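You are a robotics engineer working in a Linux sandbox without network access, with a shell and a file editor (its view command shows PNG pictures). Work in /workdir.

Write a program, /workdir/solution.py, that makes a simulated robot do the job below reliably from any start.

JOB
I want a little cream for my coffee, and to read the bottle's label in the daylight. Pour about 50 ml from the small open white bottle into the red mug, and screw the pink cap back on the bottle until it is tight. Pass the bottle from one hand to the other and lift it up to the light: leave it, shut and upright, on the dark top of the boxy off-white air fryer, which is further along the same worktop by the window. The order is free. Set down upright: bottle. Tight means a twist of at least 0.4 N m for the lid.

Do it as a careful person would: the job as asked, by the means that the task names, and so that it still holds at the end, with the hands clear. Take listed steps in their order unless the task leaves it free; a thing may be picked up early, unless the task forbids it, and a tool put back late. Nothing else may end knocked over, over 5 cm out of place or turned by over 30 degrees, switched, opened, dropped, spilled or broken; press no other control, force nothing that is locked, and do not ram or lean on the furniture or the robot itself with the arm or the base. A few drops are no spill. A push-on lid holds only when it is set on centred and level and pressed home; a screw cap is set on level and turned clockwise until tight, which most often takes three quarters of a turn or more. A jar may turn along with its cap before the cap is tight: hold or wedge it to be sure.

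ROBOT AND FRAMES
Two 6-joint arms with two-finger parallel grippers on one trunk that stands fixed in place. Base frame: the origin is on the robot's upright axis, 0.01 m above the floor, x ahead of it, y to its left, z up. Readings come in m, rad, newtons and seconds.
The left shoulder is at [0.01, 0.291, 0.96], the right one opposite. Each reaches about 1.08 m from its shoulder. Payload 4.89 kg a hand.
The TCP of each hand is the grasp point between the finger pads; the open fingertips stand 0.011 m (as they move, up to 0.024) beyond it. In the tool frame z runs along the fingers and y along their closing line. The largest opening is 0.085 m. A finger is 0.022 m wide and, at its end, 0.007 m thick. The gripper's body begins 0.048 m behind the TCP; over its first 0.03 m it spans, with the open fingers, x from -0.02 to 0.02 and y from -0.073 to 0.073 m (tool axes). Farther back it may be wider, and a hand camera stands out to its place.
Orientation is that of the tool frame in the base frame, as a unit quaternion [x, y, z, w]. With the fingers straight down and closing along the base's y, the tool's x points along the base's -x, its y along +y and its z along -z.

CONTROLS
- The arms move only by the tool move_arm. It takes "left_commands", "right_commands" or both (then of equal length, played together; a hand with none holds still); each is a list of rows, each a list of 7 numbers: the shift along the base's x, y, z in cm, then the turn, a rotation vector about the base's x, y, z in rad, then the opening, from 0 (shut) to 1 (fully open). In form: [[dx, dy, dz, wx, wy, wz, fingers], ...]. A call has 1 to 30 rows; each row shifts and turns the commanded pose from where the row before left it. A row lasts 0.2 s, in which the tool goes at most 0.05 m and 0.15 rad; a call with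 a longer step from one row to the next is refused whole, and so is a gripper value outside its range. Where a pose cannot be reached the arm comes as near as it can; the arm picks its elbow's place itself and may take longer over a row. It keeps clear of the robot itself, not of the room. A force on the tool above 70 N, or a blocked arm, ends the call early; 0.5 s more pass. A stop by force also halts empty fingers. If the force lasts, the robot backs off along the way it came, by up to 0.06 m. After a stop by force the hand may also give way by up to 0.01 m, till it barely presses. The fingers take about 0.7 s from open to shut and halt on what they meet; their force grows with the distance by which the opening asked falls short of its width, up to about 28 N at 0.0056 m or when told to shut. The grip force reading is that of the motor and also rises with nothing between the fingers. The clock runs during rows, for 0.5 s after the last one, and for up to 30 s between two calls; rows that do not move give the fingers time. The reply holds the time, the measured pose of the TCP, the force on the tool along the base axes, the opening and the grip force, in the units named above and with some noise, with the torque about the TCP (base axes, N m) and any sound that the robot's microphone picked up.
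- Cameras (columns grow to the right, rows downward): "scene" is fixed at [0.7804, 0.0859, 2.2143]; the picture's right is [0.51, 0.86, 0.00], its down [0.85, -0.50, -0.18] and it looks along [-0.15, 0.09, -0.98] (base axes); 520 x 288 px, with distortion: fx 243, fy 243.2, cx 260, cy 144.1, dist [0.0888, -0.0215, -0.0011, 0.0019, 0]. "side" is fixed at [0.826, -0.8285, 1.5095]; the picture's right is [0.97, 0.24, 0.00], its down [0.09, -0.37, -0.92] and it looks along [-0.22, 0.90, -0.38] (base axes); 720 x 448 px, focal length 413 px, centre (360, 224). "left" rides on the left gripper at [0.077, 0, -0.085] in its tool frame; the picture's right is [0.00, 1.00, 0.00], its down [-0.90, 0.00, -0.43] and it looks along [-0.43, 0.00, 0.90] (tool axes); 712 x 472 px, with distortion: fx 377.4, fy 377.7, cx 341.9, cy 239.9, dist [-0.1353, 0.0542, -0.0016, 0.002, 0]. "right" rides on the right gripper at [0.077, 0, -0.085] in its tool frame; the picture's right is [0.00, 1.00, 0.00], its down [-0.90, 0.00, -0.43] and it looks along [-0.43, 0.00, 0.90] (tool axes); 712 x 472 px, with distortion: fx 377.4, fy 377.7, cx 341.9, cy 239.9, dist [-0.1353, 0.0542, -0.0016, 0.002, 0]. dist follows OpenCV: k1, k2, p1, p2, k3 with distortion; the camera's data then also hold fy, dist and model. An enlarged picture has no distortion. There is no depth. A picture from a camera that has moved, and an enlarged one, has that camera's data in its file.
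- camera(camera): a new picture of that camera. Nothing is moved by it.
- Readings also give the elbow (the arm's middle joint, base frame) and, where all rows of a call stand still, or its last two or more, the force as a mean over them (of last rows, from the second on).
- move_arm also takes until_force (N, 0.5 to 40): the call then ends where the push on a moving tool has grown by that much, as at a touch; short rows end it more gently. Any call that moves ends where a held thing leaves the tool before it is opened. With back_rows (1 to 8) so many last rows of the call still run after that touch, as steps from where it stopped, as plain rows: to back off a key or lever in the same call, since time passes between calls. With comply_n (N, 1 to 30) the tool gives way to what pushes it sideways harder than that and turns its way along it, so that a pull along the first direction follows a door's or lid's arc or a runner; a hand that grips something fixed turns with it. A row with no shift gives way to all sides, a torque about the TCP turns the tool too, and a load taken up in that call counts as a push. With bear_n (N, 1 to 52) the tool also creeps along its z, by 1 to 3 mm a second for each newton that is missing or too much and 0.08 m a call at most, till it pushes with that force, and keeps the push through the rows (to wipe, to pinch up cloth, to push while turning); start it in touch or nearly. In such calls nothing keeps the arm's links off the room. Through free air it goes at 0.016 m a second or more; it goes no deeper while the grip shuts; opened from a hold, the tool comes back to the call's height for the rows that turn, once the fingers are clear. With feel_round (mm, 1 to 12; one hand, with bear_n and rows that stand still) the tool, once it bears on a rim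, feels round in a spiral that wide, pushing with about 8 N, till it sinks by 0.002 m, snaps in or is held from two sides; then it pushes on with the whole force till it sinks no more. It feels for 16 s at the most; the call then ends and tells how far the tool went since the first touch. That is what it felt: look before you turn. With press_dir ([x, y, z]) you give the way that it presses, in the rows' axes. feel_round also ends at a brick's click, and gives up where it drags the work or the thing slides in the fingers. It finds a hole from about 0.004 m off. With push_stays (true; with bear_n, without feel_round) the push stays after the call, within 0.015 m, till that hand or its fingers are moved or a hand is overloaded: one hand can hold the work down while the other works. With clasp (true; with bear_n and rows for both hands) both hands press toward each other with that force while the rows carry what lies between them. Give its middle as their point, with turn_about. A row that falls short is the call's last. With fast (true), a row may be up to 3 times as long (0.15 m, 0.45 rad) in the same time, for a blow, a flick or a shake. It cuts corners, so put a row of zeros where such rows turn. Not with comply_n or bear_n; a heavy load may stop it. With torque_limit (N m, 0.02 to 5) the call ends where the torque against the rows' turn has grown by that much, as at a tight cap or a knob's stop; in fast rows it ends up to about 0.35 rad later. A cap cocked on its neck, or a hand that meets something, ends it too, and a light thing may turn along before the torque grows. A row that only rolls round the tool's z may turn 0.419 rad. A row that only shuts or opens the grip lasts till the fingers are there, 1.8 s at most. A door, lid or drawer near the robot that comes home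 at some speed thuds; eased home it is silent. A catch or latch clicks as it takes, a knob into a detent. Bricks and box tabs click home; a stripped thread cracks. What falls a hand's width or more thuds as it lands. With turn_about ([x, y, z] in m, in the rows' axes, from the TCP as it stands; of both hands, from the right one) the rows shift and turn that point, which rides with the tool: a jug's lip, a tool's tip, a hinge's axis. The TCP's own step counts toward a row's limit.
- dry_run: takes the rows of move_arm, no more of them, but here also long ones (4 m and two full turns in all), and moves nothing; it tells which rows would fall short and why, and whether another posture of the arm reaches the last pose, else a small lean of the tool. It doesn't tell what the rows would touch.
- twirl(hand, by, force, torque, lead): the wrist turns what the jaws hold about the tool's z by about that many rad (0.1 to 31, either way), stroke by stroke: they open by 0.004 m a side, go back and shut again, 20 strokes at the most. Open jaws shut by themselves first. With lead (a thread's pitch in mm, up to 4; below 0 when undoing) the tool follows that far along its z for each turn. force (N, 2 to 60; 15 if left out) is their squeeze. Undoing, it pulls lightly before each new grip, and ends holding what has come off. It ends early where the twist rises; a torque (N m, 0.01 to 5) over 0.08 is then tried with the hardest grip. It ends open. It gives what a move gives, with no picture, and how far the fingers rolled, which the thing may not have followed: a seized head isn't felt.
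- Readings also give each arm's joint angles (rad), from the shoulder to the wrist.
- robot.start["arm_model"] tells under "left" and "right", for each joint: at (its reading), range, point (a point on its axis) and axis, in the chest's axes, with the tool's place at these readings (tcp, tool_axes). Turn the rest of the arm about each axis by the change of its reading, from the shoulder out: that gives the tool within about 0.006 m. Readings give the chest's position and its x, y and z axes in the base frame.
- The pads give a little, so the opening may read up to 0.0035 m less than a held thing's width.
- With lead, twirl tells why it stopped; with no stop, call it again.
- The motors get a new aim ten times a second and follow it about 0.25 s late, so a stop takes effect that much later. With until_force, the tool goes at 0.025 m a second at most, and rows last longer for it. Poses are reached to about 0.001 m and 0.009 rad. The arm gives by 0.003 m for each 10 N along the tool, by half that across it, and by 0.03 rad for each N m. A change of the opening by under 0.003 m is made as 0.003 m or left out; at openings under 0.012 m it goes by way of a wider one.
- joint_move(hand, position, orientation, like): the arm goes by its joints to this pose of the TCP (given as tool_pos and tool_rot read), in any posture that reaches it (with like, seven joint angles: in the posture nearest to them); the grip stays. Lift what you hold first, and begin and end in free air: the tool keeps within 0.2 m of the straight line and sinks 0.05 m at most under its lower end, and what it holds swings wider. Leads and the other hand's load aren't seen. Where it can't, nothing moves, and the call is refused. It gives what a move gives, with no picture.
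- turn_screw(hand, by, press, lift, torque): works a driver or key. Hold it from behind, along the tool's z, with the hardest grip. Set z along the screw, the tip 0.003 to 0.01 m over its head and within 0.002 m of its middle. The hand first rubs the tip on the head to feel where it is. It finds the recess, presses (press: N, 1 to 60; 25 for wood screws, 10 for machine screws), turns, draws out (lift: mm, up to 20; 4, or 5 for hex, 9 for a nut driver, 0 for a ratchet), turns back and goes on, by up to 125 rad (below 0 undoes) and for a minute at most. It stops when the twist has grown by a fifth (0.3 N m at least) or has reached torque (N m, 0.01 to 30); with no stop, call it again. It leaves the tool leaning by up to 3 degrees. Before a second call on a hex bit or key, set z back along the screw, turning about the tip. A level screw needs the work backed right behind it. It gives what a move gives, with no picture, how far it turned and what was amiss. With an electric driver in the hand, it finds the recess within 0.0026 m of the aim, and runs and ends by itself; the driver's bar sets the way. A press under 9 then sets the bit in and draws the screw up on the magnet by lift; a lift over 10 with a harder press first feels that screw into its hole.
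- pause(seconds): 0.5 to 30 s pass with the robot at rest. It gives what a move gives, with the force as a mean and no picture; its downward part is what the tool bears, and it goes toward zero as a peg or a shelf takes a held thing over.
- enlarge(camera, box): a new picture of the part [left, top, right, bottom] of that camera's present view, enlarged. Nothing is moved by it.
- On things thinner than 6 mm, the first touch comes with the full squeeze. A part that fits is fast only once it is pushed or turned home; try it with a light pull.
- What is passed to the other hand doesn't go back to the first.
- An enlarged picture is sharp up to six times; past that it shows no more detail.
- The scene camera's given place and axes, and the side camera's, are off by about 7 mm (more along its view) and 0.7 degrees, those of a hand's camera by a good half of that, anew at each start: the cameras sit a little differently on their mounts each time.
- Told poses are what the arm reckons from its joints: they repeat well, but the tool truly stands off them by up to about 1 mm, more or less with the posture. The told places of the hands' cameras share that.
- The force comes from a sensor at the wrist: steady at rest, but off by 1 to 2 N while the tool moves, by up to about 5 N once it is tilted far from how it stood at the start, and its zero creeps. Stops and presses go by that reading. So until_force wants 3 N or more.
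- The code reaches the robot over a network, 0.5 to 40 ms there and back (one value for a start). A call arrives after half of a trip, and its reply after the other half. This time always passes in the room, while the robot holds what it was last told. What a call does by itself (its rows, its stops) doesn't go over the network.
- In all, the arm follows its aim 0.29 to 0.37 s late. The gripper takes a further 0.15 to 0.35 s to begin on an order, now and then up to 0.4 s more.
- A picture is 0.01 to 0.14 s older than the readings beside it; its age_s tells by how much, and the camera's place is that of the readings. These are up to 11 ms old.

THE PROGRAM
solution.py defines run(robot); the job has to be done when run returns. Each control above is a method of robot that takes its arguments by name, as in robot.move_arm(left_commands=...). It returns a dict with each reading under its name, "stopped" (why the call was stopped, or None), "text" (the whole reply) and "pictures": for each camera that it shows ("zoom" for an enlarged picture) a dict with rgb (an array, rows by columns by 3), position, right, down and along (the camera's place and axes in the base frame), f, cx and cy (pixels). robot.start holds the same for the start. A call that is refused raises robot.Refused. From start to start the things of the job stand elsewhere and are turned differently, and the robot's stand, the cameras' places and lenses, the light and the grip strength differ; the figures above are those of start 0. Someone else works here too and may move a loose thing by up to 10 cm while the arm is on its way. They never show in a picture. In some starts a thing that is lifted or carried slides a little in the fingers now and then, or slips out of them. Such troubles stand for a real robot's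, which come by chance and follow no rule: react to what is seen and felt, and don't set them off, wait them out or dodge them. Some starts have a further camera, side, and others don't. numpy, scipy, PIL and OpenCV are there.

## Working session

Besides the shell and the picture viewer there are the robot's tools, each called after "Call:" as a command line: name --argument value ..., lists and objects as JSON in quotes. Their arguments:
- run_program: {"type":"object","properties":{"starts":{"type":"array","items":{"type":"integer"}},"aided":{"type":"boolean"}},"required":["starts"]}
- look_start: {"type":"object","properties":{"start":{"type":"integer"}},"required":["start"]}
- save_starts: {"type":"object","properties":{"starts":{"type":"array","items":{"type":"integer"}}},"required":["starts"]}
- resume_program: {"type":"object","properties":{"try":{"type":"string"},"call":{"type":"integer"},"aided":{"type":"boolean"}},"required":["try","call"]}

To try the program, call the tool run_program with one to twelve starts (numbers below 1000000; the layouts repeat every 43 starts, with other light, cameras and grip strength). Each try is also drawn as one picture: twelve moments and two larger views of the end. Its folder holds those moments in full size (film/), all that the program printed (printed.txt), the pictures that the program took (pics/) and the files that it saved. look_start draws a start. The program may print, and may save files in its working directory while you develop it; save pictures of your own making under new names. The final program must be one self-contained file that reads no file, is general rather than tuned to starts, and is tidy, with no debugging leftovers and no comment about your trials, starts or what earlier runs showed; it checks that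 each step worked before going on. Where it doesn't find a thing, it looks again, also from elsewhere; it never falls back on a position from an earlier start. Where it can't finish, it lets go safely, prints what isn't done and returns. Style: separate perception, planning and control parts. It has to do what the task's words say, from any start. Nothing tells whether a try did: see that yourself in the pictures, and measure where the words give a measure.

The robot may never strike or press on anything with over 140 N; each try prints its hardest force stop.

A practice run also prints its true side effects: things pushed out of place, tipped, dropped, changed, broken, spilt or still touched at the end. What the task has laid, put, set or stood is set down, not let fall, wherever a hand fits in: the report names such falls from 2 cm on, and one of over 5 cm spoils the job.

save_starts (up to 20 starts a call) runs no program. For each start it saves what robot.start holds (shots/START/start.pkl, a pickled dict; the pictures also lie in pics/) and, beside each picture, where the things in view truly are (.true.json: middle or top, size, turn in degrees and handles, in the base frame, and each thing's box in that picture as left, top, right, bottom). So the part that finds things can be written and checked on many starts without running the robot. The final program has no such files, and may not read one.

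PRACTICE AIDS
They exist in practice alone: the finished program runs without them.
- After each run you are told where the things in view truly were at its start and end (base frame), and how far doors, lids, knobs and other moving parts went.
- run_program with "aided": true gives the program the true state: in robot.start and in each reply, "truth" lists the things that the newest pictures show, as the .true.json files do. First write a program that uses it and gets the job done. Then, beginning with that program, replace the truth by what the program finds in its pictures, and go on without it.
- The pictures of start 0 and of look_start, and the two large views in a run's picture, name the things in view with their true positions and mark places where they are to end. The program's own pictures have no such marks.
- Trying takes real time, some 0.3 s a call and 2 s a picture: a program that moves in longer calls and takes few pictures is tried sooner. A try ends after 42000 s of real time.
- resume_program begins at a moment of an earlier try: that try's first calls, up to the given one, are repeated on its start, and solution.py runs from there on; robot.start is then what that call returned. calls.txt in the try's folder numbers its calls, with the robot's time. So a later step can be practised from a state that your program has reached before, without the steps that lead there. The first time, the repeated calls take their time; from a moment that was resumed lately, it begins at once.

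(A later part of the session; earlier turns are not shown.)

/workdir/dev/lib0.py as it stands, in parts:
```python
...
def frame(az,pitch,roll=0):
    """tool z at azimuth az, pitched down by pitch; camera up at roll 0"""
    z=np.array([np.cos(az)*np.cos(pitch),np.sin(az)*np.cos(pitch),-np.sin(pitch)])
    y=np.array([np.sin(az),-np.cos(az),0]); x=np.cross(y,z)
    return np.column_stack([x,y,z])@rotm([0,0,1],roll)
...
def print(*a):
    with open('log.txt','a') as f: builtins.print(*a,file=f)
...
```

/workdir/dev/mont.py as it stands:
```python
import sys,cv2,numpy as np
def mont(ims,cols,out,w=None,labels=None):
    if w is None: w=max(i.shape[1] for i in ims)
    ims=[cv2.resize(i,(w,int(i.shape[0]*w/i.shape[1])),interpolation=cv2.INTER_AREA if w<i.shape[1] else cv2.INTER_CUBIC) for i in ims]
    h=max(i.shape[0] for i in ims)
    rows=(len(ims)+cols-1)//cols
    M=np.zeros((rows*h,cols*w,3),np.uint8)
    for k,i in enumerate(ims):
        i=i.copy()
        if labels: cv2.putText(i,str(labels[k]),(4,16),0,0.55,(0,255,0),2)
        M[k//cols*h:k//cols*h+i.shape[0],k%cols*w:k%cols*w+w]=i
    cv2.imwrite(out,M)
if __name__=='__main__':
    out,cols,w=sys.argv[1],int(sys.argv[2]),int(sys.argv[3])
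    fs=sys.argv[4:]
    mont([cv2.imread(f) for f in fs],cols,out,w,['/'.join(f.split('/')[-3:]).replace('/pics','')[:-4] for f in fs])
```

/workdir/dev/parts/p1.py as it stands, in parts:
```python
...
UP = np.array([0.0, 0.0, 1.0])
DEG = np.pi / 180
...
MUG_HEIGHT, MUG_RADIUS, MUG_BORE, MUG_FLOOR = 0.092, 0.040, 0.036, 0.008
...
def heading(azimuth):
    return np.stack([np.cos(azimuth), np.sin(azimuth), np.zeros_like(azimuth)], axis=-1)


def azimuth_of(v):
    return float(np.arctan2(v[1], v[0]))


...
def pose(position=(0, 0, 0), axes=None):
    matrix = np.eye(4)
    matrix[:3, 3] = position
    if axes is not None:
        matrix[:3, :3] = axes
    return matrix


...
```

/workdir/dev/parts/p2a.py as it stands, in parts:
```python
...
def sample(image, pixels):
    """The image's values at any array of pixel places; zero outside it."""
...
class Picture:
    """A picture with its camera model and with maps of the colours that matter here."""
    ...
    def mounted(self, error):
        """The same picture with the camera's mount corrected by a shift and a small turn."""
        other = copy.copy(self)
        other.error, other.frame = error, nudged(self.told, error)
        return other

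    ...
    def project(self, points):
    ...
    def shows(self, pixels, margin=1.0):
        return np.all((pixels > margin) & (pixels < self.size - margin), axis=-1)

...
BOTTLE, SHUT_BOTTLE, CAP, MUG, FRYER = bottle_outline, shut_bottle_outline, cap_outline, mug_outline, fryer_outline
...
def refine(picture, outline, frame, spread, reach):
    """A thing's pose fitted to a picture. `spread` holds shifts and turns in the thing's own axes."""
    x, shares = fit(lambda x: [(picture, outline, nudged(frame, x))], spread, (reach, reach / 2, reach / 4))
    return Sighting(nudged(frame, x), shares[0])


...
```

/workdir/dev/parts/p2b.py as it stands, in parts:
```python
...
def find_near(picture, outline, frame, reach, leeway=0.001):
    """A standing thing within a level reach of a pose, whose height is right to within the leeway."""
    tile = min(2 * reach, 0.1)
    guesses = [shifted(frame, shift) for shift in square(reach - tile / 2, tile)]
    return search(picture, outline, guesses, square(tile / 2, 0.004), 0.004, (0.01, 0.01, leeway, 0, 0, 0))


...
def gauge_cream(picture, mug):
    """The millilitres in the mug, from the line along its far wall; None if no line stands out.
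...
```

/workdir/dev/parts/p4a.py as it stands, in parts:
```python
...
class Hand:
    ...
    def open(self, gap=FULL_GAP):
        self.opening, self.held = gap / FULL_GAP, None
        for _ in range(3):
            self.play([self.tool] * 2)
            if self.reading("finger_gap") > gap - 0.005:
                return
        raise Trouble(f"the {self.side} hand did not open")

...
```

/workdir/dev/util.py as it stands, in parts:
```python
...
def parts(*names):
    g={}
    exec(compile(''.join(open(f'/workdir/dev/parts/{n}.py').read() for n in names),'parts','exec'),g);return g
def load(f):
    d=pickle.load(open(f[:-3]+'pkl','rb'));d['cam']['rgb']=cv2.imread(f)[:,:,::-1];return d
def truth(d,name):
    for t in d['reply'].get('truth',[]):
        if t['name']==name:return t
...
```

```bash
cd /workdir; cat dev/parts/p3b*; cat dev/dbg.py dev/inject.py dev/t_gauge.py dev/util.py
```

```text
BOTTLE_SPHERES = np.array([(0, 0, height, np.interp(height, *np.transpose(BOTTLE_PROFILE)))
                           for height in np.arange(0.031, 0.16, 0.02)])
HIGH_GRIP, GRIP_SPACING = 0.078, 0.037  # the first hand's height on the bottle; the second holds this much lower
TAKING_PITCH = 15 * DEG
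HIGHEST_GRIP = 0.088  # above this the fingers would come onto the bottle's shoulder
CAP_BEYOND_TCP = 0.015  # the cap is held at the very tips of the fingers
SQUARE_CAP_HOLD = pose((0, 0, CAP_BEYOND_TCP + CAP_HEIGHT / 2), turn((0, np.pi, 0)))
CAP_GAP, FULL_GAP = 0.056, 0.085
CARRY_HEIGHT = 0.12
PASS_HEIGHT = 0.18
APPROACH_TILTS = np.array([0, 28, 55]) * DEG
UNMOVED = 0.009  # a thing that is seen this near to its known place has not been moved
PROFILES = {BOTTLE: BOTTLE_PROFILE, CAP: CAP_PROFILE, MUG: MUG_PROFILE}
SURROUNDS = {BOTTLE: BOTTLE_RADIUS + 0.02, CAP: CAP_RADIUS + 0.012, MUG: HANDLE_REACH + 0.015}
Grasp = namedtuple("Grasp", "tool gap")


def level_distance(points, place):
    return np.linalg.norm((points - place)[..., :2], axis=-1)


class Room:
    """What is known of the room, and how near to it some spheres come."""

    def __init__(self):
        self.height, self.fryer = WORKTOP_HEIGHT, None
        self.things = dict.fromkeys((BOTTLE, CAP, MUG))  # the poses of those that stand on the worktop
        self.clutter = self.bare = np.zeros((0, 3))

    def furnish(self, frames, clutter, bare):
        """Take over a survey. The things are known by their shapes, so they don't count as clutter."""
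        self.things, self.bare = {thing: frames[thing] for thing in self.things}, bare
        for thing, frame in self.things.items():
            clutter = clutter[level_distance(clutter, frame[:3, 3]) > SURROUNDS[thing]]
        self.clutter = clutter
        self.correct(frames)

    def correct(self, frames):
        """Take over better measured places for the things that have stayed where they were."""
        for thing, frame in self.things.items():
            if level_distance(frame[:3, 3], frames[thing][:3, 3]) < UNMOVED:
                self.things[thing] = pose(frames[thing][:3, 3], frame[:3, :3])
        self.height = self.fryer[2, 3] = frames[MUG][2, 3]

    def obstacles(self, spared=None):
        """A search tree of the points that are taken up, without the thing to be worked on."""
        points, ring = [self.clutter], heading(np.arange(0, 360, 15) * DEG)
        for thing, frame in self.things.items():
            if thing is not spared:
                heights, radii = np.transpose(PROFILES[thing])
                points += [carry(frame, ring * np.interp(height, heights, radii) + height * UP)
                           for height in np.linspace(0, heights[-1], 12)]
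        if spared is not MUG:
            points += [carry(self.things[MUG], HANDLE_LINE + (0.004, side, 0.004)) for side in (-0.005, 0.005)]
        return cKDTree(np.vstack(points))

    def clearance(self, spheres):
        """Each sphere's distance from the worktop's level, the robot's mast, the fryer and the wall cupboards."""
        centres = spheres[:, :3]
        distances = [centres[:, 2] - self.height, level_distance(centres, 0.0) - 0.08]
        if self.fryer is not None:
            local = carry(inverse(self.fryer), centres)
            depth, width = FRYER_BODY
            for low, high in (((-depth, -width, 0), (depth, width, FRYER_HEIGHT)),
                              ((-depth - 0.06, -0.08, 0), (0, 0.08, FRYER_HEIGHT - 0.04)),
                              ((-0.06, -2, HEADROOM), (1, 2, 2))):
                distances.append(np.linalg.norm(local - np.clip(local, low, high), axis=1))
        return np.min(distances, axis=0) - spheres[:, 3]


class Pour:
    """The bottle's poses while it tilts toward an azimuth, with the hand's fingers along another."""

    def __init__(self, azimuth, hand_azimuth):
        self.toward, self.hand_azimuth = heading(azimuth), hand_azimuth

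    def tool(self, mug, held, tilt, high=False):
        """The lip is over the mug's middle, and as low as the rim allows; or the whole bottle is above the rim."""
        axes = turn(tilt * np.cross(UP, self.toward)) @ upright(held, np.zeros(3), self.hand_azimuth)[:3, :3]
        heights = np.linspace(0, BOTTLE_HEIGHT, 160)
        under = np.cos(tilt) * self.toward - np.sin(tilt) * UP
        underside = np.outer(heights, axes[:, 2]) + np.outer(np.interp(heights, *np.transpose(BOTTLE_PROFILE)), under)
        lip = underside[-1]
        below = np.interp(level_distance(underside, lip) * (not high),
                          (MUG_RADIUS + 0.002, MUG_RADIUS + 0.008, HANDLE_REACH, HANDLE_REACH + 0.02),
                          (MUG_HEIGHT, HANDLE_HEIGHT, HANDLE_HEIGHT, CAP_HEIGHT + 0.01))
        rise = np.max(below + lip[2] - underside[:, 2]) + (0.02 if high else 0.008)
        return pose(mug[:3, 3] + rise * UP - lip, axes) @ inverse(held)


def upright(held, place, azimuth):
    """The pose of a held bottle standing at a place, turned so that the fingers point along an azimuth."""
    return pose(place, turn((azimuth - azimuth_of(inverse(held)[:3, 2])) * UP))


def side_grasp(bottle, height, azimuth, pitch):
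    return pose(carry(bottle, height * UP), swing(UP, bottle[:3, 2]) @ pointing(azimuth, pitch))


def stand_off(grasp, share=1.0):
    """A pose on the sloping way by which a hand comes to a standing bottle, and leaves it."""
    return shifted(grasp, share * (0.09 * UP - 0.06 * heading(azimuth_of(grasp[:3, 2]))))


def from_above(place, azimuth):
    return pose(place, pointing(azimuth, np.pi / 2, np.pi))


def on_neck(tool, held, bottle, height):
    """The tool pose, rolled as it is, that has the held cap's lower edge at a height on the bottle's axis."""
    cap = tool @ held
    return pose(carry(bottle, height * UP), swing(cap[:3, 2], bottle[:3, 2]) @ cap[:3, :3]) @ inverse(held)


def screwing(tool, axis, angle, shift=np.zeros(3)):
    """The poses by which a tool turns clockwise about a frame's z while it is shifted."""
    shares = np.linspace(0, 1, int(abs(angle) / 0.14) + 2)[1:]
    return [shifted(axis @ pose(axes=turn(-share * angle * UP)) @ inverse(axis) @ tool, share * shift)
            for share in shares]


def cheapest(options):
    """The best plan of (penalty, plan, function giving its further cost) entries; None if all are impossible."""
    best, least = None, np.inf
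    for penalty, plan, cost in sorted(options, key=lambda option: option[0]):
        if penalty >= least:
            break
        total = penalty + cost(plan)
        if total < least:
            best, least = plan, total
    return best


class Planner:
    """Chooses the poses of one arm."""

    def __init__(self, arm, room):
        self.arm, self.room = arm, room
        self.side = np.sign(arm.base[1])

    def rest(self, posture):
        """A pose in free air near the robot."""
        place = np.array([0.46, 0.30 * self.side, self.room.height + 0.36])
        if posture == DOWNWARD:
            return from_above(place - (0.06, 0, 0), 0.0)
        return pose(place - (0, 0.06 * self.side, 0.04), pointing(-25 * DEG * self.side, 30 * DEG))

    def parking(self, posture):
        """The arc on which the resting hand swings outward, which lets the other arm reach across."""
        return screwing(self.rest(posture), pose(self.arm.base), -75 * DEG * self.side)

    def turnover(self, posture):
        """For each posture a pose from which a short swing of one wrist joint leads to the other's."""
        ahead, inward = heading(30 * DEG * self.side), heading(-60 * DEG * self.side)
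        wrist = self.arm.base + 0.38 * ahead + self.arm.offset * inward
        wrist[2] = self.room.height + 0.44
        fingers, camera = np.cos(0.5) * inward - posture * np.sin(0.5) * unit(ahead + UP), unit(UP - ahead)
        return pose(wrist + self.arm.hand * fingers, np.column_stack([camera, np.cross(fingers, camera), fingers]))

    def bearing(self, place):
        return azimuth_of(place - self.arm.base)

    def cost(self, way, posture, gap=FULL_GAP, held=None, obstacles=None):
        """How hard and how tight the straight moves between some poses are; infinite if they can't be made."""
        tools = way[:1] + [tool for start, end in zip(way, way[1:]) for tool in between(start, end, 0.04, 0.25)]
        strain, crowding, before = 0.0, 0.0, None
        for tool in tools:
            angles, joints = self.arm.solve(tool, posture)
            if angles is None or (before is not None and np.abs(angles - before).max() > 1.2):
                return np.inf
            spheres = np.vstack([placed(tool, hand_spheres(gap)), link_spheres(joints)])
            if held is not None:
                spheres = np.vstack([spheres, placed(tool @ held, BOTTLE_SPHERES)])
            clearance = self.room.clearance(spheres)
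            if clearance.min() < 0:
                return np.inf
            tight = 10 * np.sum(ramp(clearance, 0.025, -0.025) ** 3)
            if obstacles is not None:
                gaps = obstacles.query(spheres[:, :3], distance_upper_bound=0.08)[0] - spheres[:, 3]
                tight += 10 * np.sum(ramp(gaps, 0.025, -0.025) ** 3)
            strain, crowding, before = max(strain, self.arm.strain(angles)), max(crowding, tight), angles
        return strain + crowding

    def view(self, target, distance, azimuth, elevation, roll):
        """A pose from which the camera sees a target about as asked."""
        return cheapest((abs(aside) + 5 * abs(farther), view_pose(target, distance + farther, azimuth + aside, elevation, roll),
                         lambda tool: self.cost([tool], DOWNWARD))
                        for aside in np.arange(-60, 61, 10) * DEG for farther in (-0.05, 0.0, 0.08))

    def bottle_grasps(self, bottle, obstacles):
        """Options for a side grasp of the standing bottle; the flatter it is, the more its camera sees when pouring."""
        def cost(grasp):
            way = [self.rest(SIDEWAYS), shifted(grasp.tool, CARRY_HEIGHT * UP), stand_off(grasp.tool), grasp.tool]
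            return self.cost(way[::-1], SIDEWAYS, grasp.gap, obstacles=obstacles)

        ahead = self.bearing(bottle[:3, 3]) + 0.2 * self.side
        return [(0.1 * abs(aside) + steep + narrow,
                 Grasp(side_grasp(bottle, HIGH_GRIP, ahead + aside, pitch * DEG), gap), cost)
                for aside in np.arange(-70, 71, 5) * DEG for pitch, steep in ((8, 0.0), (14, 0.8), (20, 3.0))
                for gap, narrow in ((0.080, 0.0), (0.068, 0.5))]

    def bottle_grasp(self, bottle):
        return cheapest(self.bottle_grasps(bottle, self.room.obstacles(BOTTLE)))

    def handy_place(self):
        """A bare place on the worktop from which this hand can best pick the bottle up."""
        room, obstacles, places = self.room, self.room.obstacles(BOTTLE), []
        balls = np.column_stack([room.bare + 0.1 * UP, np.full(len(room.bare), BOTTLE_RADIUS)])
        roomy = room.bare[(room.clearance(balls) > 0.02) & (obstacles.query(room.bare)[0] > BOTTLE_RADIUS + 0.015)]
        for place in roomy[np.argsort(level_distance(roomy, self.arm.base))]:
            if all(level_distance(place, other) > 0.018 for other in places):
                places.append(place)
        grasp = cheapest(option for place in places[:12] for option in self.bottle_grasps(pose(place), obstacles))
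        return None if grasp is None else np.append(grasp.tool[:2, 3], room.height)

    def pour(self, tool, held):
        """A way of pouring in which the hand is beside and above the bottle, so that its camera sees into the mug."""
        mug, obstacles = self.room.things[MUG], self.room.obstacles(MUG)

        def cost(pour):
            way = [tool] + [pour.tool(mug, held, tilt, high=True) for tilt in APPROACH_TILTS]
            way += [pour.tool(mug, held, tilt * DEG) for tilt in (62, 80, 98)]
            return self.cost(way, SIDEWAYS, 2 * BOTTLE_RADIUS, held, obstacles)

        bearing = self.bearing(mug[:3, 3])
        return cheapest((0.4 * abs(aside + np.sign(skew) * 0.3), Pour(bearing + aside - skew, bearing + aside), cost)
                        for aside in np.arange(-70, 71, 10) * DEG for skew in (55 * DEG, -55 * DEG))

    def glances(self, held, place):
        """Poses in which the camera sees a place on the worktop past the held bottle."""
        for distance, aside in (0.30, 30), (0.30, -30), (0.22, 35), (0.22, -35), (0.40, 25), (0.40, -25):
            foot = place + PASS_HEIGHT * UP - distance * heading(self.bearing(place))
            tool = upright(held, foot, self.bearing(place) + aside * DEG) @ inverse(held)
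            if np.isfinite(self.cost([tool], SIDEWAYS, held=held)):
                yield tool

    def waiting(self, held):
        """A pose in which the bottle is held upright, out of the other arm's way."""
        foot = np.array([0.50, 0.24 * self.side, self.room.height + PASS_HEIGHT])
        return upright(held, foot, -25 * DEG * self.side) @ inverse(held)

    def meeting(self, held, taker):
        """The bottle's pose for the pass and for capping, with the hands well apart on either side of it."""
        def cost(bottle):
            give, take = bottle @ inverse(held), taker.take(bottle, held)
            above = from_above(bottle[:3, 3] + (BOTTLE_HEIGHT + 0.05) * UP, 0.0)
            return (self.cost([give, backed(give, 0.11)], SIDEWAYS) + taker.cost([backed(take, 0.11), take], SIDEWAYS)
                    + self.cost([above], DOWNWARD))

        places = [np.array([x, y, self.room.height + PASS_HEIGHT]) for x in (0.58, 0.54, 0.50, 0.46) for y in (-0.06, 0.0, 0.06)]
        return cheapest((3 * level_distance(place, (0.58, 0, 0)), upright(held, place, -65 * DEG * self.side), cost)
                        for place in places)

    def take(self, bottle, held):
        """The grasp with which this hand takes the bottle over, below the other hand."""
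        other = bottle @ inverse(held)
        height = inverse(held)[2, 3] - GRIP_SPACING
        return side_grasp(bottle, height, azimuth_of(other[:3, 2]) - 130 * DEG * self.side, TAKING_PITCH)

    def cap_grasp(self, cap):
        """A grasp of the lying cap with the fingertips just clear of the worktop, slanted only if need be."""
        obstacles = self.room.obstacles(CAP)

        def grasp(aside, slant):
            pads = cap[:3, 3] + (0.004 + 0.005 * np.cos(slant) + 0.011 * np.sin(slant)) * UP
            return backed(pose(pads, pointing(self.bearing(pads) + aside, np.pi / 2 - slant, np.pi)), CAP_BEYOND_TCP)

        def cost(tool):
            return self.cost([self.rest(DOWNWARD), *self.over(tool), tool], DOWNWARD, CAP_GAP, obstacles=obstacles)

        return cheapest((0.2 * abs(aside) + 6 * slant, grasp(aside, slant), cost)
                        for aside in np.arange(-90, 91, 15) * DEG for slant in np.array([0, 15, 30]) * DEG)

    def over(self, tool):
        """The two poses by which the hand comes down to a grasp from above."""
        return [shifted(tool, 0.13 * UP - 0.08 * heading(self.bearing(tool[:3, 3]))), shifted(tool, 0.05 * UP)]

    def carry_to(self, tool, held, place, azimuth, clear):
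        """The way on which a held bottle rises clear, goes over a place and comes to stand on it."""
        standing = upright(held, place, azimuth) @ inverse(held)
        over = shifted(standing, clear * UP)
        return [tool, shifted(tool, max(0.0, over[2, 3] - tool[2, 3]) * UP), over, standing]

    def onto_fryer(self, tool, held):
        """The way to the fryer's top, as near to its middle as the arm manages with ease."""
        def cost(way):
            return self.cost(way + [stand_off(way[-1])], SIDEWAYS)

        places = [(40 * np.hypot(x, y), carry(self.room.fryer, (x, y, FRYER_HEIGHT)))
                  for x in (-0.005, -0.035, -0.07) for y in (-0.04, 0.0, 0.04)]
        return cheapest((penalty + 0.2 * abs(aside), self.carry_to(tool, held, place, self.bearing(place) + aside, 0.05), cost)
                        for penalty, place in places for aside in np.arange(-45, 46, 15) * DEG)



    def reaches_fryer(self):
        held = inverse(side_grasp(pose(), HIGH_GRIP - GRIP_SPACING, 0.0, TAKING_PITCH))
        return self.onto_fryer(self.waiting(held), held) is not None

    def onto_worktop(self, tool, held, place):
        """The way to a free place on the worktop."""
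        obstacles = self.room.obstacles()

        def cost(way):
            return self.cost(way + [stand_off(way[-1])], SIDEWAYS, obstacles=obstacles)

        return cheapest((0.2 * abs(aside), self.carry_to(tool, held, place, self.bearing(place) + aside, CARRY_HEIGHT), cost)
                        for aside in np.arange(-60, 61, 10) * DEG)

# ---- development logging (not part of the final program)
import pickle as _pk, time as _tm, traceback as _tb
_S={'n':0,'t':0,'truth':{},'call':0}
def LOG(*a):
    with open('log.txt','a') as f: print(f"[{_S['call']}|{_S['t']:.1f}]",*a,file=f)
def _f(x):
    if isinstance(x,Sighting): return f"q={x.quality:.2f} {_f(x.frame)}"
    if isinstance(x,np.ndarray) and x.shape==(4,4): return f"{np.round(x[:3,3]*1000,1).tolist()} z{np.round(x[:3,2],3).tolist()}"
    if isinstance(x,np.ndarray): return str(np.round(x,4).tolist()) if x.size<12 else str(x.shape)
    if isinstance(x,float): return f"{x:.4f}"
    if isinstance(x,(tuple,list)): return '('+', '.join(_f(v) for v in x[:6])+')'
    if isinstance(x,dict): return _f(list(x.values()))
    if callable(x): return getattr(x,'__name__','')[:-8]
    return x.side if isinstance(x,Hand) else '' if isinstance(x,(Picture,Job)) else str(x)
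def _wrap(fn,name,enter=False):
    def w(*a,**k):
        if enter: LOG('>>',name)
        try: r=fn(*a,**k)
        except Trouble as e: LOG('!!',name,e);raise
        if _S.get('mute'):
            if name=='find_near':_S['q']=round(r.quality,2)
        elif not enter or r is not None: LOG(name,*[_f(v) for v in a if callable(v)],'->',_f(r))
        return r
    return w
for _n in list(globals()):
    if _n.startswith(('find_','gauge_')) and _n!='find_anywhere' or _n=='calibrate': globals()[_n]=_wrap(globals()[_n],_n)
for _c in [v for k,v in list(globals().items()) if k in ('Job','Pouring','Capping','Scout','Carrier')]:
    for _n,_v in list(vars(_c).items()):
        if callable(_v) and not isinstance(_v,staticmethod) and not _n.startswith('_') and _n not in('check','measure','tool','track','spot','observe','hold','square_grasp','held_squarely','make_way'): setattr(_c,_n,_wrap(_v,_n,True))
_call=Hand.call;_H=[]
def _lc(self,control,**a):
    if self not in _H:_H.append(self)
    _S['call']+=1;r=_call(self,control,**a);R=self.readings;_S['t']=R['time_s']
    if r: LOG('STOP',self.side,control,r) if 'as much as was asked' not in r else LOG('   touch',r[:18])
    if control in('camera','enlarge'):
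        k='zoom' if control=='enlarge' else a['camera'];pc=R['pictures'][k];n=f"x{_S['call']:03d}_{a['camera']}{'Z'*(k=='zoom')}"
        cv2.imwrite(n+'.png',np.asarray(pc['rgb'])[:,:,::-1])
        _pk.dump(dict(cam={k:v for k,v in pc.items() if k!='rgb'},reply={k:v for k,v in R.items() if k not in('pictures','arm_model')},error=self.mount_error,held=self.held,tool=self.tool,room=dict(height=self.plan.room.height,fryer=self.plan.room.fryer,**{k.__name__[:-8]:v for k,v in self.plan.room.things.items()}),helds={h.side:h.held for h in _H}),open(n+'.pkl','wb'))
    for t in R.get('truth',[]):
        if t['name'] in('cream bottle','lid','red mug') and control in('camera','enlarge','pause') and not(_S.get('mute') and t['name']=='cream bottle'):
            v=(t['centre'],t['tilt'])
            if _S['truth'].get(t['name'])!=v: _S['truth'][t['name']]=v;LOG('   T',t['name'],*v)
    import sys as _sy
    fr=_sy._getframe();names=[]
    while fr: names.append(fr.f_code.co_name);fr=fr.f_back
    if {'tighten','lower_until_touch','shut','open'}&set(names):
        LOG('   F',self.side,control,np.round(np.array(R[self.side+'_tool_pos'])*1000,1).tolist(),'R',R['right_force'],R['right_torque'][2],R['right_finger_gap'],'L',R['left_force'],R['left_torque'][2],R['left_finger_gap'],'roll',round(self.roll,2))
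    if control not in('camera','enlarge'):
        for l in R.get('text','').splitlines():
            if any(w in l.lower() for w in('sound','heard','thud','click','crack','short','micro')): LOG('TEXT',l[:200])
    return r
Hand.call=_lc
_obs=Pouring.observe
def _o(self,tilt,pace):
    _S['mute']=1
    try: r=_obs(self,tilt,pace)
    finally: _S['mute']=0
    LOG('OBS',round(tilt/DEG,1),r[0],None if r[1] is None else round(r[1],1),'q',_S.get('q'),'grip',round(inverse(self.hand.held)[2,3]*1000,1));return r
Pouring.observe=_o

# ---- development only: pretend that a thing has been moved since the survey, by falsifying the belief
_sv=Scout.survey
def _survey(self):
    _sv(self)
    if _S.get('inj'): return
    _S['inj']=1
    h=int(abs(self.hand.robot.start['left_tool_pos'][0])*1e4+.5);rng=np.random.default_rng(h)
    thing=[MUG,BOTTLE,CAP,MUG,None,None][h%6]
    if thing is not None:
        d=rng.uniform(.02,.1)*heading(rng.uniform(0,6.28));LOG('!! INJECT',thing.__name__,d.round(3))
        self.room.things[thing]=shifted(self.room.things[thing],d)
Scout.survey=_survey
from util import *
import time
src=''.join(open(f'/workdir/dev/parts/{n}.py').read() for n in('p1','p2a','p2b')).replace("    if line.max() < ","    globals()['LINE']=line\n    if line.max() < ");exec(src)
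for run in sorted(glob.glob(sys.argv[1])):
    out=[]
    for f in sorted(glob.glob(run+'/x*right.png')):
        d=load(f)
        if d['held'] is None or lean(d['tool']@d['held'])<.8:continue
        t0=time.process_time();p=Picture(d['cam']).mounted(d['error']);s=refine(p,mug_outline,d['room']['mug'],(.005,.005,.001,0,0,0),.005);v=gauge_cream(p,s.frame);t1=time.process_time()
        L=LINE.copy();k=L.argmax();L[max(0,k-12):k+12]=0
        out.append(f"{lean(d['tool']@d['held'])/DEG:.0f}:{-1 if v is None else v:.0f}({LINE.max():.2f}/{L.max():.2f})")
    find_held(p,d['tool'],d['held']) if d['held'] is not None else 0
    print(run[-3:],*out,f'{t1-t0:.2f} {time.process_time()-t1:.2f}')
import sys,glob,pickle,cv2,numpy as np
from mont import mont
def parts(*names):
    g={}
    exec(compile(''.join(open(f'/workdir/dev/parts/{n}.py').read() for n in names),'parts','exec'),g);return g
def load(f):
    d=pickle.load(open(f[:-3]+'pkl','rb'));d['cam']['rgb']=cv2.imread(f)[:,:,::-1];return d
def truth(d,name):
    for t in d['reply'].get('truth',[]):
        if t['name']==name:return t
def foot(t):
    p=np.array([*t['centre'][:2],t['foot_top_z'][0]])
    if t['name']=='red mug':
        h=np.array(t['handles'][0][:2])-p[:2];p[:2]-=h/np.linalg.norm(h)*.016
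    return p
def draw(g,pic,items,k=2,im=None,reach=.0015):
    if im is None: im=cv2.resize(pic.rgb[:,:,::-1].astype(np.uint8),None,fx=k,fy=k,interpolation=cv2.INTER_CUBIC)
    for o,fr in items:
        t=g['trace'](pic,o,fr,reach);px=pic.project(g['carry'](fr,t.points))
        for p,q,f in zip(px,t.pixels,t.found):
            cv2.circle(im,tuple(int(v) for v in p*k),1,(0,255,0) if f else (255,0,0),-1)
            if f: cv2.line(im,tuple(int(v) for v in p*k),tuple(int(v) for v in (p+(q-p)*5)*k),(0,255,255),1)
    return im
```

```bash
cd /workdir; grep -n -i "gauge" runs/020_start500/log.txt | cut -c1-160 | head -50
```

```text
(no output)
```

```bash
cd /workdir; grep "OBS" runs/020_start500/log.txt | cut -c1-100 | head -50; cat dev/mont.py
```

```text
[36|52.7] OBS 62.0 True 0.0 q 0.7 grip 77.5
[39|56.0] OBS 65.5 True 0.0 q 0.64 grip 77.8
[42|59.0] OBS 68.4 True 0.0 q 0.6 grip 77.6
[45|61.9] OBS 70.9 True 0.0 q 0.58 grip 77.3
[48|64.8] OBS 72.9 True 0.0 q 0.55 grip 77.5
[51|67.6] OBS 74.6 True 0.0 q 0.53 grip 77.6
[54|70.4] OBS 76.0 True 0.0 q 0.53 grip 77.6
[57|73.3] OBS 77.2 True 0.0 q 0.52 grip 77.6
[60|76.1] OBS 78.4 True 0.0 q 0.49 grip 77.7
[63|78.7] OBS 79.6 True 0.0 q 0.47 grip 77.7
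[66|81.5] OBS 80.8 True 13.0 q 0.48 grip 77.7
[69|84.2] OBS 81.7 True 20.4 q 0.47 grip 77.8
[72|86.8] OBS 82.6 True 33.4 q 0.47 grip 77.8
[75|89.5] OBS 82.7 True 37.5 q 0.47 grip 77.8
[78|92.1] OBS 83.0 True 41.5 q 0.46 grip 77.6
[81|94.7] OBS 83.2 True 44.8 q 0.47 grip 77.8
[84|97.3] OBS 83.4 True 46.4 q 0.46 grip 77.7
[87|100.0] OBS 83.5 True None q 0.46 grip 77.7
[90|103.0] OBS 69.5 True 44.0 q 0.6 grip 77.7
[93|105.5] OBS 69.5 True 45.6 q 0.57 grip 77.6
[96|108.1] OBS 69.5 True 44.8 q 0.59 grip 77.5
[100|114.0] OBS 83.5 True None q 0.47 grip 77.7
[103|116.6] OBS 84.0 True None q 0.48 grip 77.9
[106|119.4] OBS 70.0 True None q 0.57 grip 77.2
[109|122.0] OBS 70.0 True None q 0.56 grip 77.5
[112|124.6] OBS 70.0 True None q 0.57 grip 77.4
import sys,cv2,numpy as np
def mont(ims,cols,out,w=None,labels=None):
    if w is None: w=max(i.shape[1] for i in ims)
    ims=[cv2.resize(i,(w,int(i.shape[0]*w/i.shape[1])),interpolation=cv2.INTER_AREA if w<i.shape[1] else cv2.INTER_CUBIC) for i in ims]
    h=max(i.shape[0] for i in ims)
    rows=(len(ims)+cols-1)//cols
    M=np.zeros((rows*h,cols*w,3),np.uint8)
    for k,i in enumerate(ims):
        i=i.copy()
        if labels: cv2.putText(i,str(labels[k]),(4,16),0,0.55,(0,255,0),2)
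        M[k//cols*h:k//cols*h+i.shape[0],k%cols*w:k%cols*w+w]=i
    cv2.imwrite(out,M)
if __name__=='__main__':
    out,cols,w=sys.argv[1],int(sys.argv[2]),int(sys.argv[3])
    fs=sys.argv[4:]
    mont([cv2.imread(f) for f in fs],cols,out,w,['/'.join(f.split('/')[-3:]).replace('/pics','')[:-4] for f in fs])
```

```bash
cd /workdir; cat > dev/t_unwrap.py <<'E'
from util import *
globals().update(parts('p1','p2a','p2b'))
ims=[];lab=[]
for f in sys.argv[1:]:
    d=load(f);p=Picture(d['cam']).mounted(d['error']);mug=refine(p,mug_outline,d['room']['mug'],(.005,.005,.001,0,0,0),.005).frame
    heights = np.arange(MUG_FLOOR - 0.004, MUG_FLOOR + 0.03, 0.0002);aside = np.linspace(-50, 50, 101) * DEG
    ft = mug[:3, 3] + MUG_BORE * heading(azimuth_of(mug[:3, 3] - p.eye) + aside)
    px = p.project(ft + heights[:, None, None] * UP)
    w=sample(p.rgb,px)[::-1,:,::-1].astype(np.uint8)
    c=px.mean(axis=(0,1)).astype(int);im=d['cam']['rgb'][:,:,::-1]
    x0=max(0,c[0]-90);y0=min(max(0,c[1]-70),im.shape[0]-140)
    ims+=[cv2.resize(im[y0:y0+140,x0:x0+180],(360,280),interpolation=cv2.INTER_CUBIC),cv2.resize(w,(360,280))];lab+=[f[-20:-10],str(gauge_cream(p,mug))[:5]]
mont(ims,4,'/tmp/u.png',360,lab)
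E
python3 dev/t_unwrap.py runs/020_start500/x0{63,72,84,87,93}_right.png runs/020_start500/x1{03,09,12}_right.png; python3 dev/t_gauge.py runs/020_start500
```

```text
Traceback (most recent call last):
  File "/workdir/dev/t_gauge.py", line 8, in <module>
    if d['held'] is None or lean(d['tool']@d['held'])<.8:continue
                            ^^^^
NameError: name 'lean' is not defined. Did you mean: 'len'?
```

View /tmp/u.png

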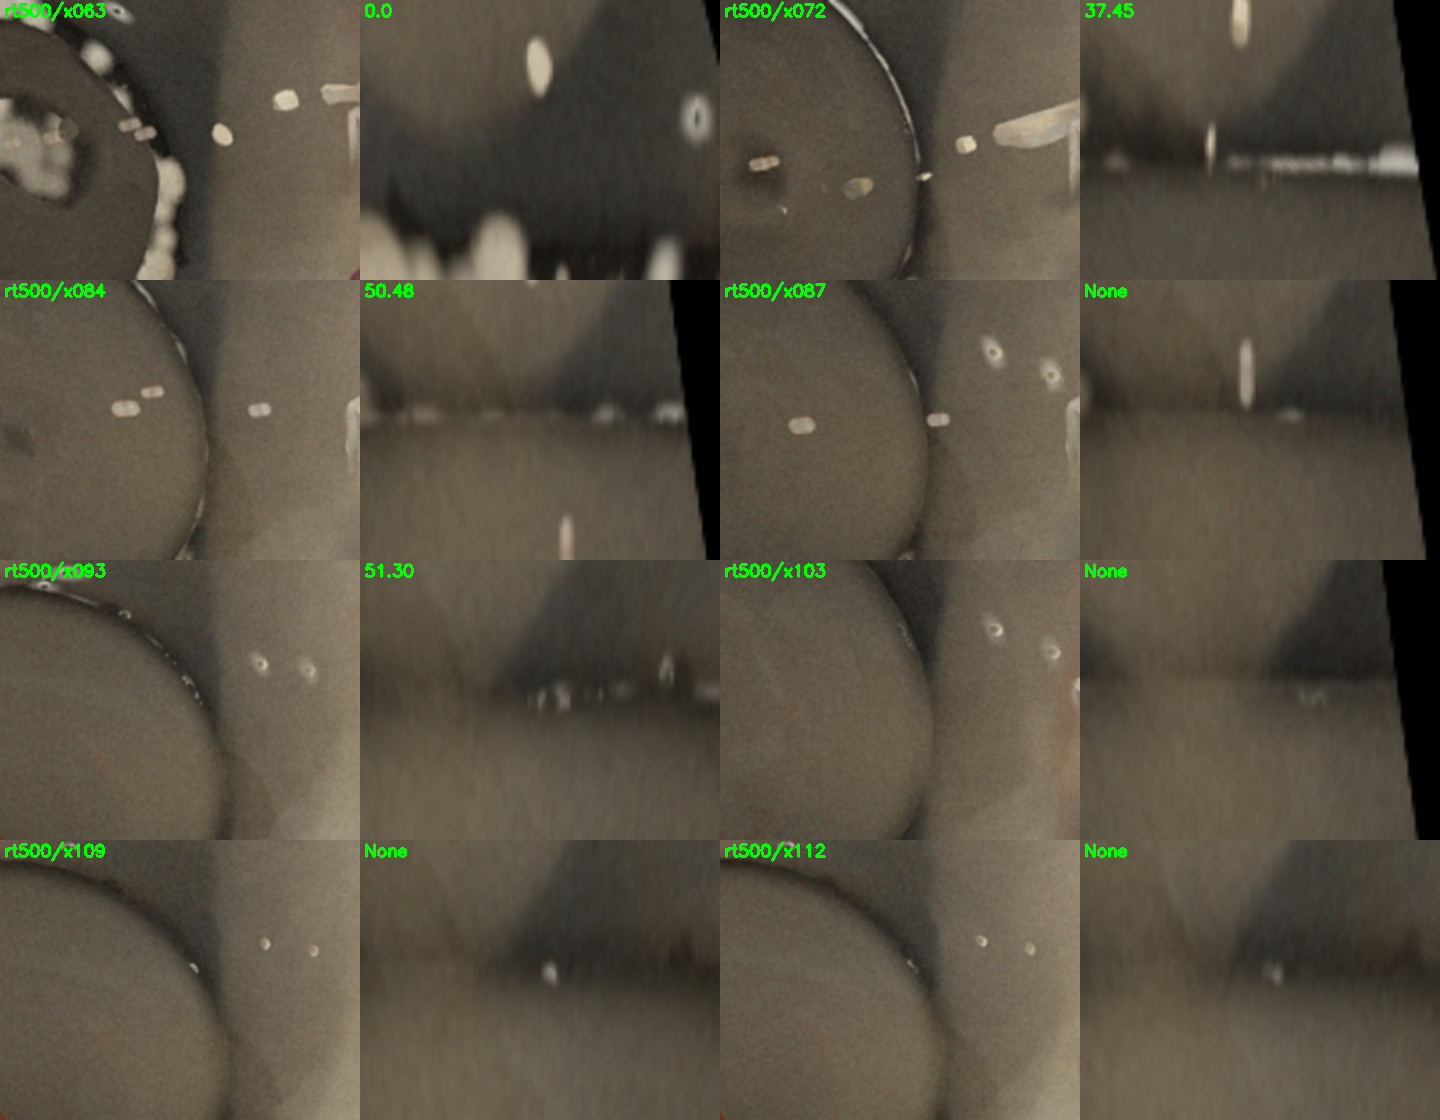

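```bash
cd /workdir; cat > dev/t_unwrap2.py <<'E'
from util import *
from multiprocessing import Pool
globals().update(parts('p1','p2a','p2b'))
heights = np.arange(MUG_FLOOR - 0.004, MUG_FLOOR + 0.03, 0.0002);aside = np.linspace(-70, 70, 141) * DEG
def un(p,mug):
    ft = mug[:3, 3] + MUG_BORE * heading(azimuth_of(mug[:3, 3] - p.eye) + aside)
    px = p.project(ft + heights[:, None, None] * UP)
    return sample(p.rgb,px),p.shows(px,2).all(axis=0)
def one(run):
    out=[]
    for l in open(run+'/log.txt'):
        if ' OBS ' not in l: continue
        w=l.split();f=f"{run}/x{int(l[1:l.index('|')]):03d}_right.png"
        try:d=load(f)
        except Exception: continue
        p=Picture(d['cam']).mounted(d['error']);s=find_near(p,MUG,d['room']['mug'],.004)
        if s.frame is None: continue
        prog=pose((*s.frame[:2,3],d['room']['height']))
        t=truth(d,'red mug')
        out.append(dict(f=f,tilt=float(w[2]),a=un(p,prog),b=un(p,s.frame),dz=s.frame[2,3]-prog[2,3],ga=gauge_cream(p,prog),gb=gauge_cream(p,s.frame),hz=None if t is None else prog[2,3]-t['foot_top_z'][0]))
    return run,out
runs=[r for r in sorted(glob.glob('runs/0*_start*')) if int(r[5:8])>=int(sys.argv[1]) and glob.glob(r+'/log.txt')]
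with Pool(4) as P: R=dict(P.map(one,runs))
R={k:v for k,v in R.items() if v}
pickle.dump(R,open('/tmp/U.pk','wb'));print(len(R))
E
nproc; time python3 dev/t_unwrap2.py 15
cat > /tmp/a.py <<'E'
import pickle,numpy as np
from scipy import ndimage
R=pickle.load(open('/tmp/U.pk','rb'));H=np.arange(-4,30,.2)
def ln(u):
    w,s=u;s=s.copy();s[:20]=s[121:]=False
    wall=np.log(w[:,s].mean(2)+12);rise=ndimage.gaussian_filter(wall,(2,1.5),order=(1,0))
    return np.tanh((rise-ndimage.median_filter(rise,(25,1)))/.03).mean(1)
for k,v in R.items():
    print(k[5:],'dz %.1f'%(1e3*np.median([o['dz'] for o in v])),'hz',None if v[0]['hz'] is None else round(v[0]['hz']*1e3,1),'floor a',[round(H[ln(o['a']).argmax()],1) for o in v[1:8:3]],'b',[round(H[ln(o['b']).argmax()],1) for o in v[1:8:3]],'end a',[f"{H[ln(o['a']).argmax()]:.1f}/{ln(o['a']).max():.2f}" for o in v[-4:]],'b',round(H[ln(v[-1]['b']).argmax()],1))
E
python3 /tmp/a.py | sed 's/np.float64//g; s/[()]//g' | head -50
```

```text
2
35
015_start431 dz -2.7 hz 2.2 floor a [-2.2, -2.2, -2.2] b [0.8, 0.8, 0.8] end a ['12.0/0.98', '11.4/0.95', '11.4/0.99', '11.4/0.99'] b 14.2
015_start433 dz 0.2 hz -0.5 floor a [-0.2, -0.2, -0.2] b [-0.2, -0.4, -0.2] end a ['12.4/0.79', '12.0/0.75', '12.6/0.78', '12.8/0.77'] b 12.6
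016_start431 dz -1.7 hz 1.5 floor a [-1.6, -1.6, -1.4] b [0.4, 0.4, 0.4] end a ['12.0/0.59', '13.0/0.77', '12.6/0.78', '13.0/0.75'] b 14.8
016_start433 dz -0.3 hz 0.0 floor a [-0.6, -0.8, -0.6] b [-0.2, -0.2, -0.2] end a ['11.8/0.85', '11.8/0.85', '12.2/0.88', '12.0/0.85'] b 12.4
017_start10 dz -0.3 hz 0.2 floor a [-1.0, -1.0, -0.8] b [-0.2, -0.4, -0.4] end a ['12.0/0.29', '11.6/0.55', '11.4/0.49', '11.6/0.50'] b 11.8
017_start18 dz 0.1 hz 0.7 floor a [-0.4, -0.4, -0.4] b [-0.2, -0.4, -0.4] end a ['12.2/0.81', '12.0/0.86', '12.4/0.83', '11.6/0.78'] b 11.6
017_start473 dz -0.5 hz 0.4 floor a [-0.6, -0.6, -0.4] b [0.2, 0.2, 0.0] end a ['12.2/0.74', '12.2/0.84', '12.6/0.87', '12.6/0.80'] b 13.2
017_start474 dz -0.1 hz 0.4 floor a [-0.2, -0.4, -0.4] b [-0.2, -0.2, -0.2] end a ['12.4/0.41', '12.0/0.61', '11.6/0.58', '11.8/0.55'] b 11.8
017_start475 dz -0.7 hz 1.0 floor a [-1.0, -1.2, -1.2] b [-0.2, -0.2, -0.2] end a ['12.0/0.31', '11.4/0.44', '12.0/0.39', '12.0/0.36'] b 12.8
017_start478 dz -0.6 hz 0.6 floor a [-1.0, -0.8, -0.8] b [0.0, 0.0, 0.0] end a ['12.2/0.97', '13.2/0.91', '13.4/0.93', '13.4/0.92'] b 14.0
017_start480 dz -0.6 hz 0.2 floor a [-1.2, -1.4, -1.2] b [-0.6, -0.6, -0.6] end a ['11.8/0.77', '12.6/0.87', '12.8/0.85', '12.4/0.83'] b 13.0
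017_start481 dz -0.3 hz -0.5 floor a [-1.0, -1.0, -1.2] b [-0.6, -0.6, -0.6] end a ['12.4/0.95', '12.6/0.80', '12.6/0.64', '12.4/0.59'] b 12.8
017_start482 dz -0.3 hz -0.0 floor a [-0.4, -0.2, -0.2] b [0.0, 0.0, 0.0] end a ['12.4/0.98', '12.6/0.76', '12.8/0.81', '12.8/0.81'] b 13.0
017_start483 dz -1.4 hz 0.3 floor a [-1.8, -2.0, -1.6] b [-0.2, -0.2, -0.4] end a ['12.6/0.91', '12.2/0.78', '12.2/0.77', '12.2/0.76'] b 13.6
019_start474 dz -0.1 hz 0.6 floor a [-0.2, -0.4, -0.8] b [0.0, -0.2, -0.6] end a ['11.8/0.28', '12.4/0.82', '12.2/0.83', '12.2/0.75'] b 12.4
019_start476 dz -0.3 hz 0.4 floor a [-0.6, -0.6, -0.6] b [-0.2, -0.2, -0.2] end a ['12.4/0.51', '12.2/0.40', '12.2/0.53', '12.2/0.54'] b 12.6
019_start477 dz -0.2 hz 0.3 floor a [-0.4, -0.2, 0.0] b [0.0, 0.2, 0.0] end a ['12.4/0.38', '12.6/0.58', '12.8/0.60', '12.8/0.58'] b 13.2
019_start478 dz -0.4 hz 0.3 floor a [-0.6, -0.6, -0.6] b [0.0, 0.0, 0.0] end a ['12.6/0.70', '12.6/0.89', '12.6/0.89', '12.4/0.85'] b 13.0
019_start482 dz -0.3 hz -0.2 floor a [-0.2, -0.4, -0.2] b [0.0, 0.0, 0.2] end a ['11.6/0.86', '12.0/0.63', '12.0/0.60', '12.0/0.60'] b 12.4
019_start484 dz -0.5 hz -0.2 floor a [-0.8, -1.2, -1.0] b [-0.4, -0.4, -0.4] end a ['12.6/0.51', '13.0/0.93', '12.8/0.95', '12.6/0.94'] b 13.4
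019_start485 dz -0.9 hz 0.7 floor a [-1.2, -1.0, -1.0] b [-0.2, -0.2, -0.2] end a ['12.4/0.90', '12.2/0.99', '12.0/0.96', '12.2/0.97'] b 13.0
019_start486 dz -0.4 hz -0.0 floor a [-0.4, -0.8, -0.6] b [-0.2, -0.2, -0.2] end a ['12.8/0.99', '12.4/0.93', '12.6/0.92', '12.6/0.91'] b 13.2
019_start487 dz -0.4 hz 0.0 floor a [-0.8, -0.6, -0.6] b [-0.2, -0.2, -0.2] end a ['11.8/0.86', '12.0/0.63', '11.6/0.61', '11.6/0.63'] b 12.2
019_start488 dz -0.3 hz 0.2 floor a [-0.8, -0.6, -0.4] b [-0.2, -0.4, -0.2] end a ['13.4/0.76', '12.8/0.96', '12.8/0.94', '12.8/0.94'] b 13.0
019_start489 dz -0.2 hz 0.4 floor a [-0.4, -0.4, 0.0] b [0.0, 0.0, 0.0] end a ['12.6/0.50', '13.2/0.92', '13.2/0.98', '13.2/0.96'] b 13.4
020_start479 dz -0.2 hz -1.2 floor a [-1.0, -0.8, -0.6] b [-0.6, -0.6, -0.4] end a ['11.8/0.36', '11.6/0.23', '11.6/0.19', '11.8/0.17'] b 12.2
020_start490 dz -0.5 hz 0.0 floor a [-1.0, -1.0, -1.0] b [-0.4, -0.4, -0.4] end a ['11.8/0.99', '12.4/0.87', '12.6/0.85', '12.6/0.81'] b 13.0
020_start493 dz -0.3 hz 1.4 floor a [-0.8, -0.4, -0.4] b [-0.2, -0.2, -0.2] end a ['11.8/0.56', '12.6/0.76', '12.6/0.67', '12.0/0.62'] b 12.6
020_start494 dz -1.1 hz 0.1 floor a [-1.6, -1.4, -1.2] b [-0.2, -0.2, -0.2] end a ['12.2/0.16', '11.8/0.94', '12.0/0.94', '12.2/0.92'] b 13.2
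020_start495 dz -0.2 hz -0.3 floor a [-0.6, -0.6, -0.4] b [-0.4, -0.4, -0.2] end a ['12.8/0.99', '13.0/0.93', '13.0/0.91', '12.8/0.81'] b 13.0
020_start496 dz -0.9 hz 1.0 floor a [-1.0, -0.8, -1.0] b [0.2, 0.2, 0.0] end a ['13.0/0.99', '13.6/0.83', '13.4/0.81', '13.8/0.78'] b 14.4
020_start498 dz -0.3 hz 0.5 floor a [0.0, 0.2, -0.2] b [0.4, 0.4, 0.2] end a ['11.8/0.70', '13.4/0.31', '13.0/0.37', '13.6/0.26'] b 13.8
020_start500 dz -1.3 hz 0.6 floor a [-0.8, -0.8, -0.8] b [0.6, 0.6, 0.4] end a ['12.2/0.09', '12.0/0.14', '17.6/0.07', '16.8/0.04'] b 18.2
020_start501 dz -1.0 hz -0.4 floor a [-1.2, -1.2, -1.2] b [-0.2, -0.2, -0.2] end a ['12.6/0.86', '13.0/0.91', '13.0/0.90', '13.0/0.90'] b 14.0
020_start502 dz -0.0 hz 0.5 floor a [0.0, 0.0, 0.2] b [0.2, 0.0, 0.0] end a ['11.6/0.85', '12.0/0.70', '12.0/0.65', '12.0/0.64'] b 12.2
real	0m18.981s
user	0m34.120s
sys	0m2.397s
```

```bash
cd /workdir; cat > /tmp/b.py <<'E'
exec(open('/tmp/a.py').read().split('for k,v')[0])
import cv2,sys;sys.path.insert(0,'dev');from mont import mont
ims=[];lab=[]
for k,v in sorted(R.items(),key=lambda e:min(ln(o['b']).max() for o in e[1][-4:]))[:16]:
  for o in v[-4],v[-1]:
    im=cv2.resize(o['b'][0][::-1,:,::-1].astype(np.uint8),(170,170));y=169-ln(o['b']).argmax();cv2.line(im,(0,y),(12,y),(0,0,255));ims.append(im);lab.append(k[-3:]+' %.2f'%ln(o['b']).max())
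mont(ims,8,'/tmp/u.png',170,lab)
E
python3 /tmp/b.py
```

```text
(no output)
```

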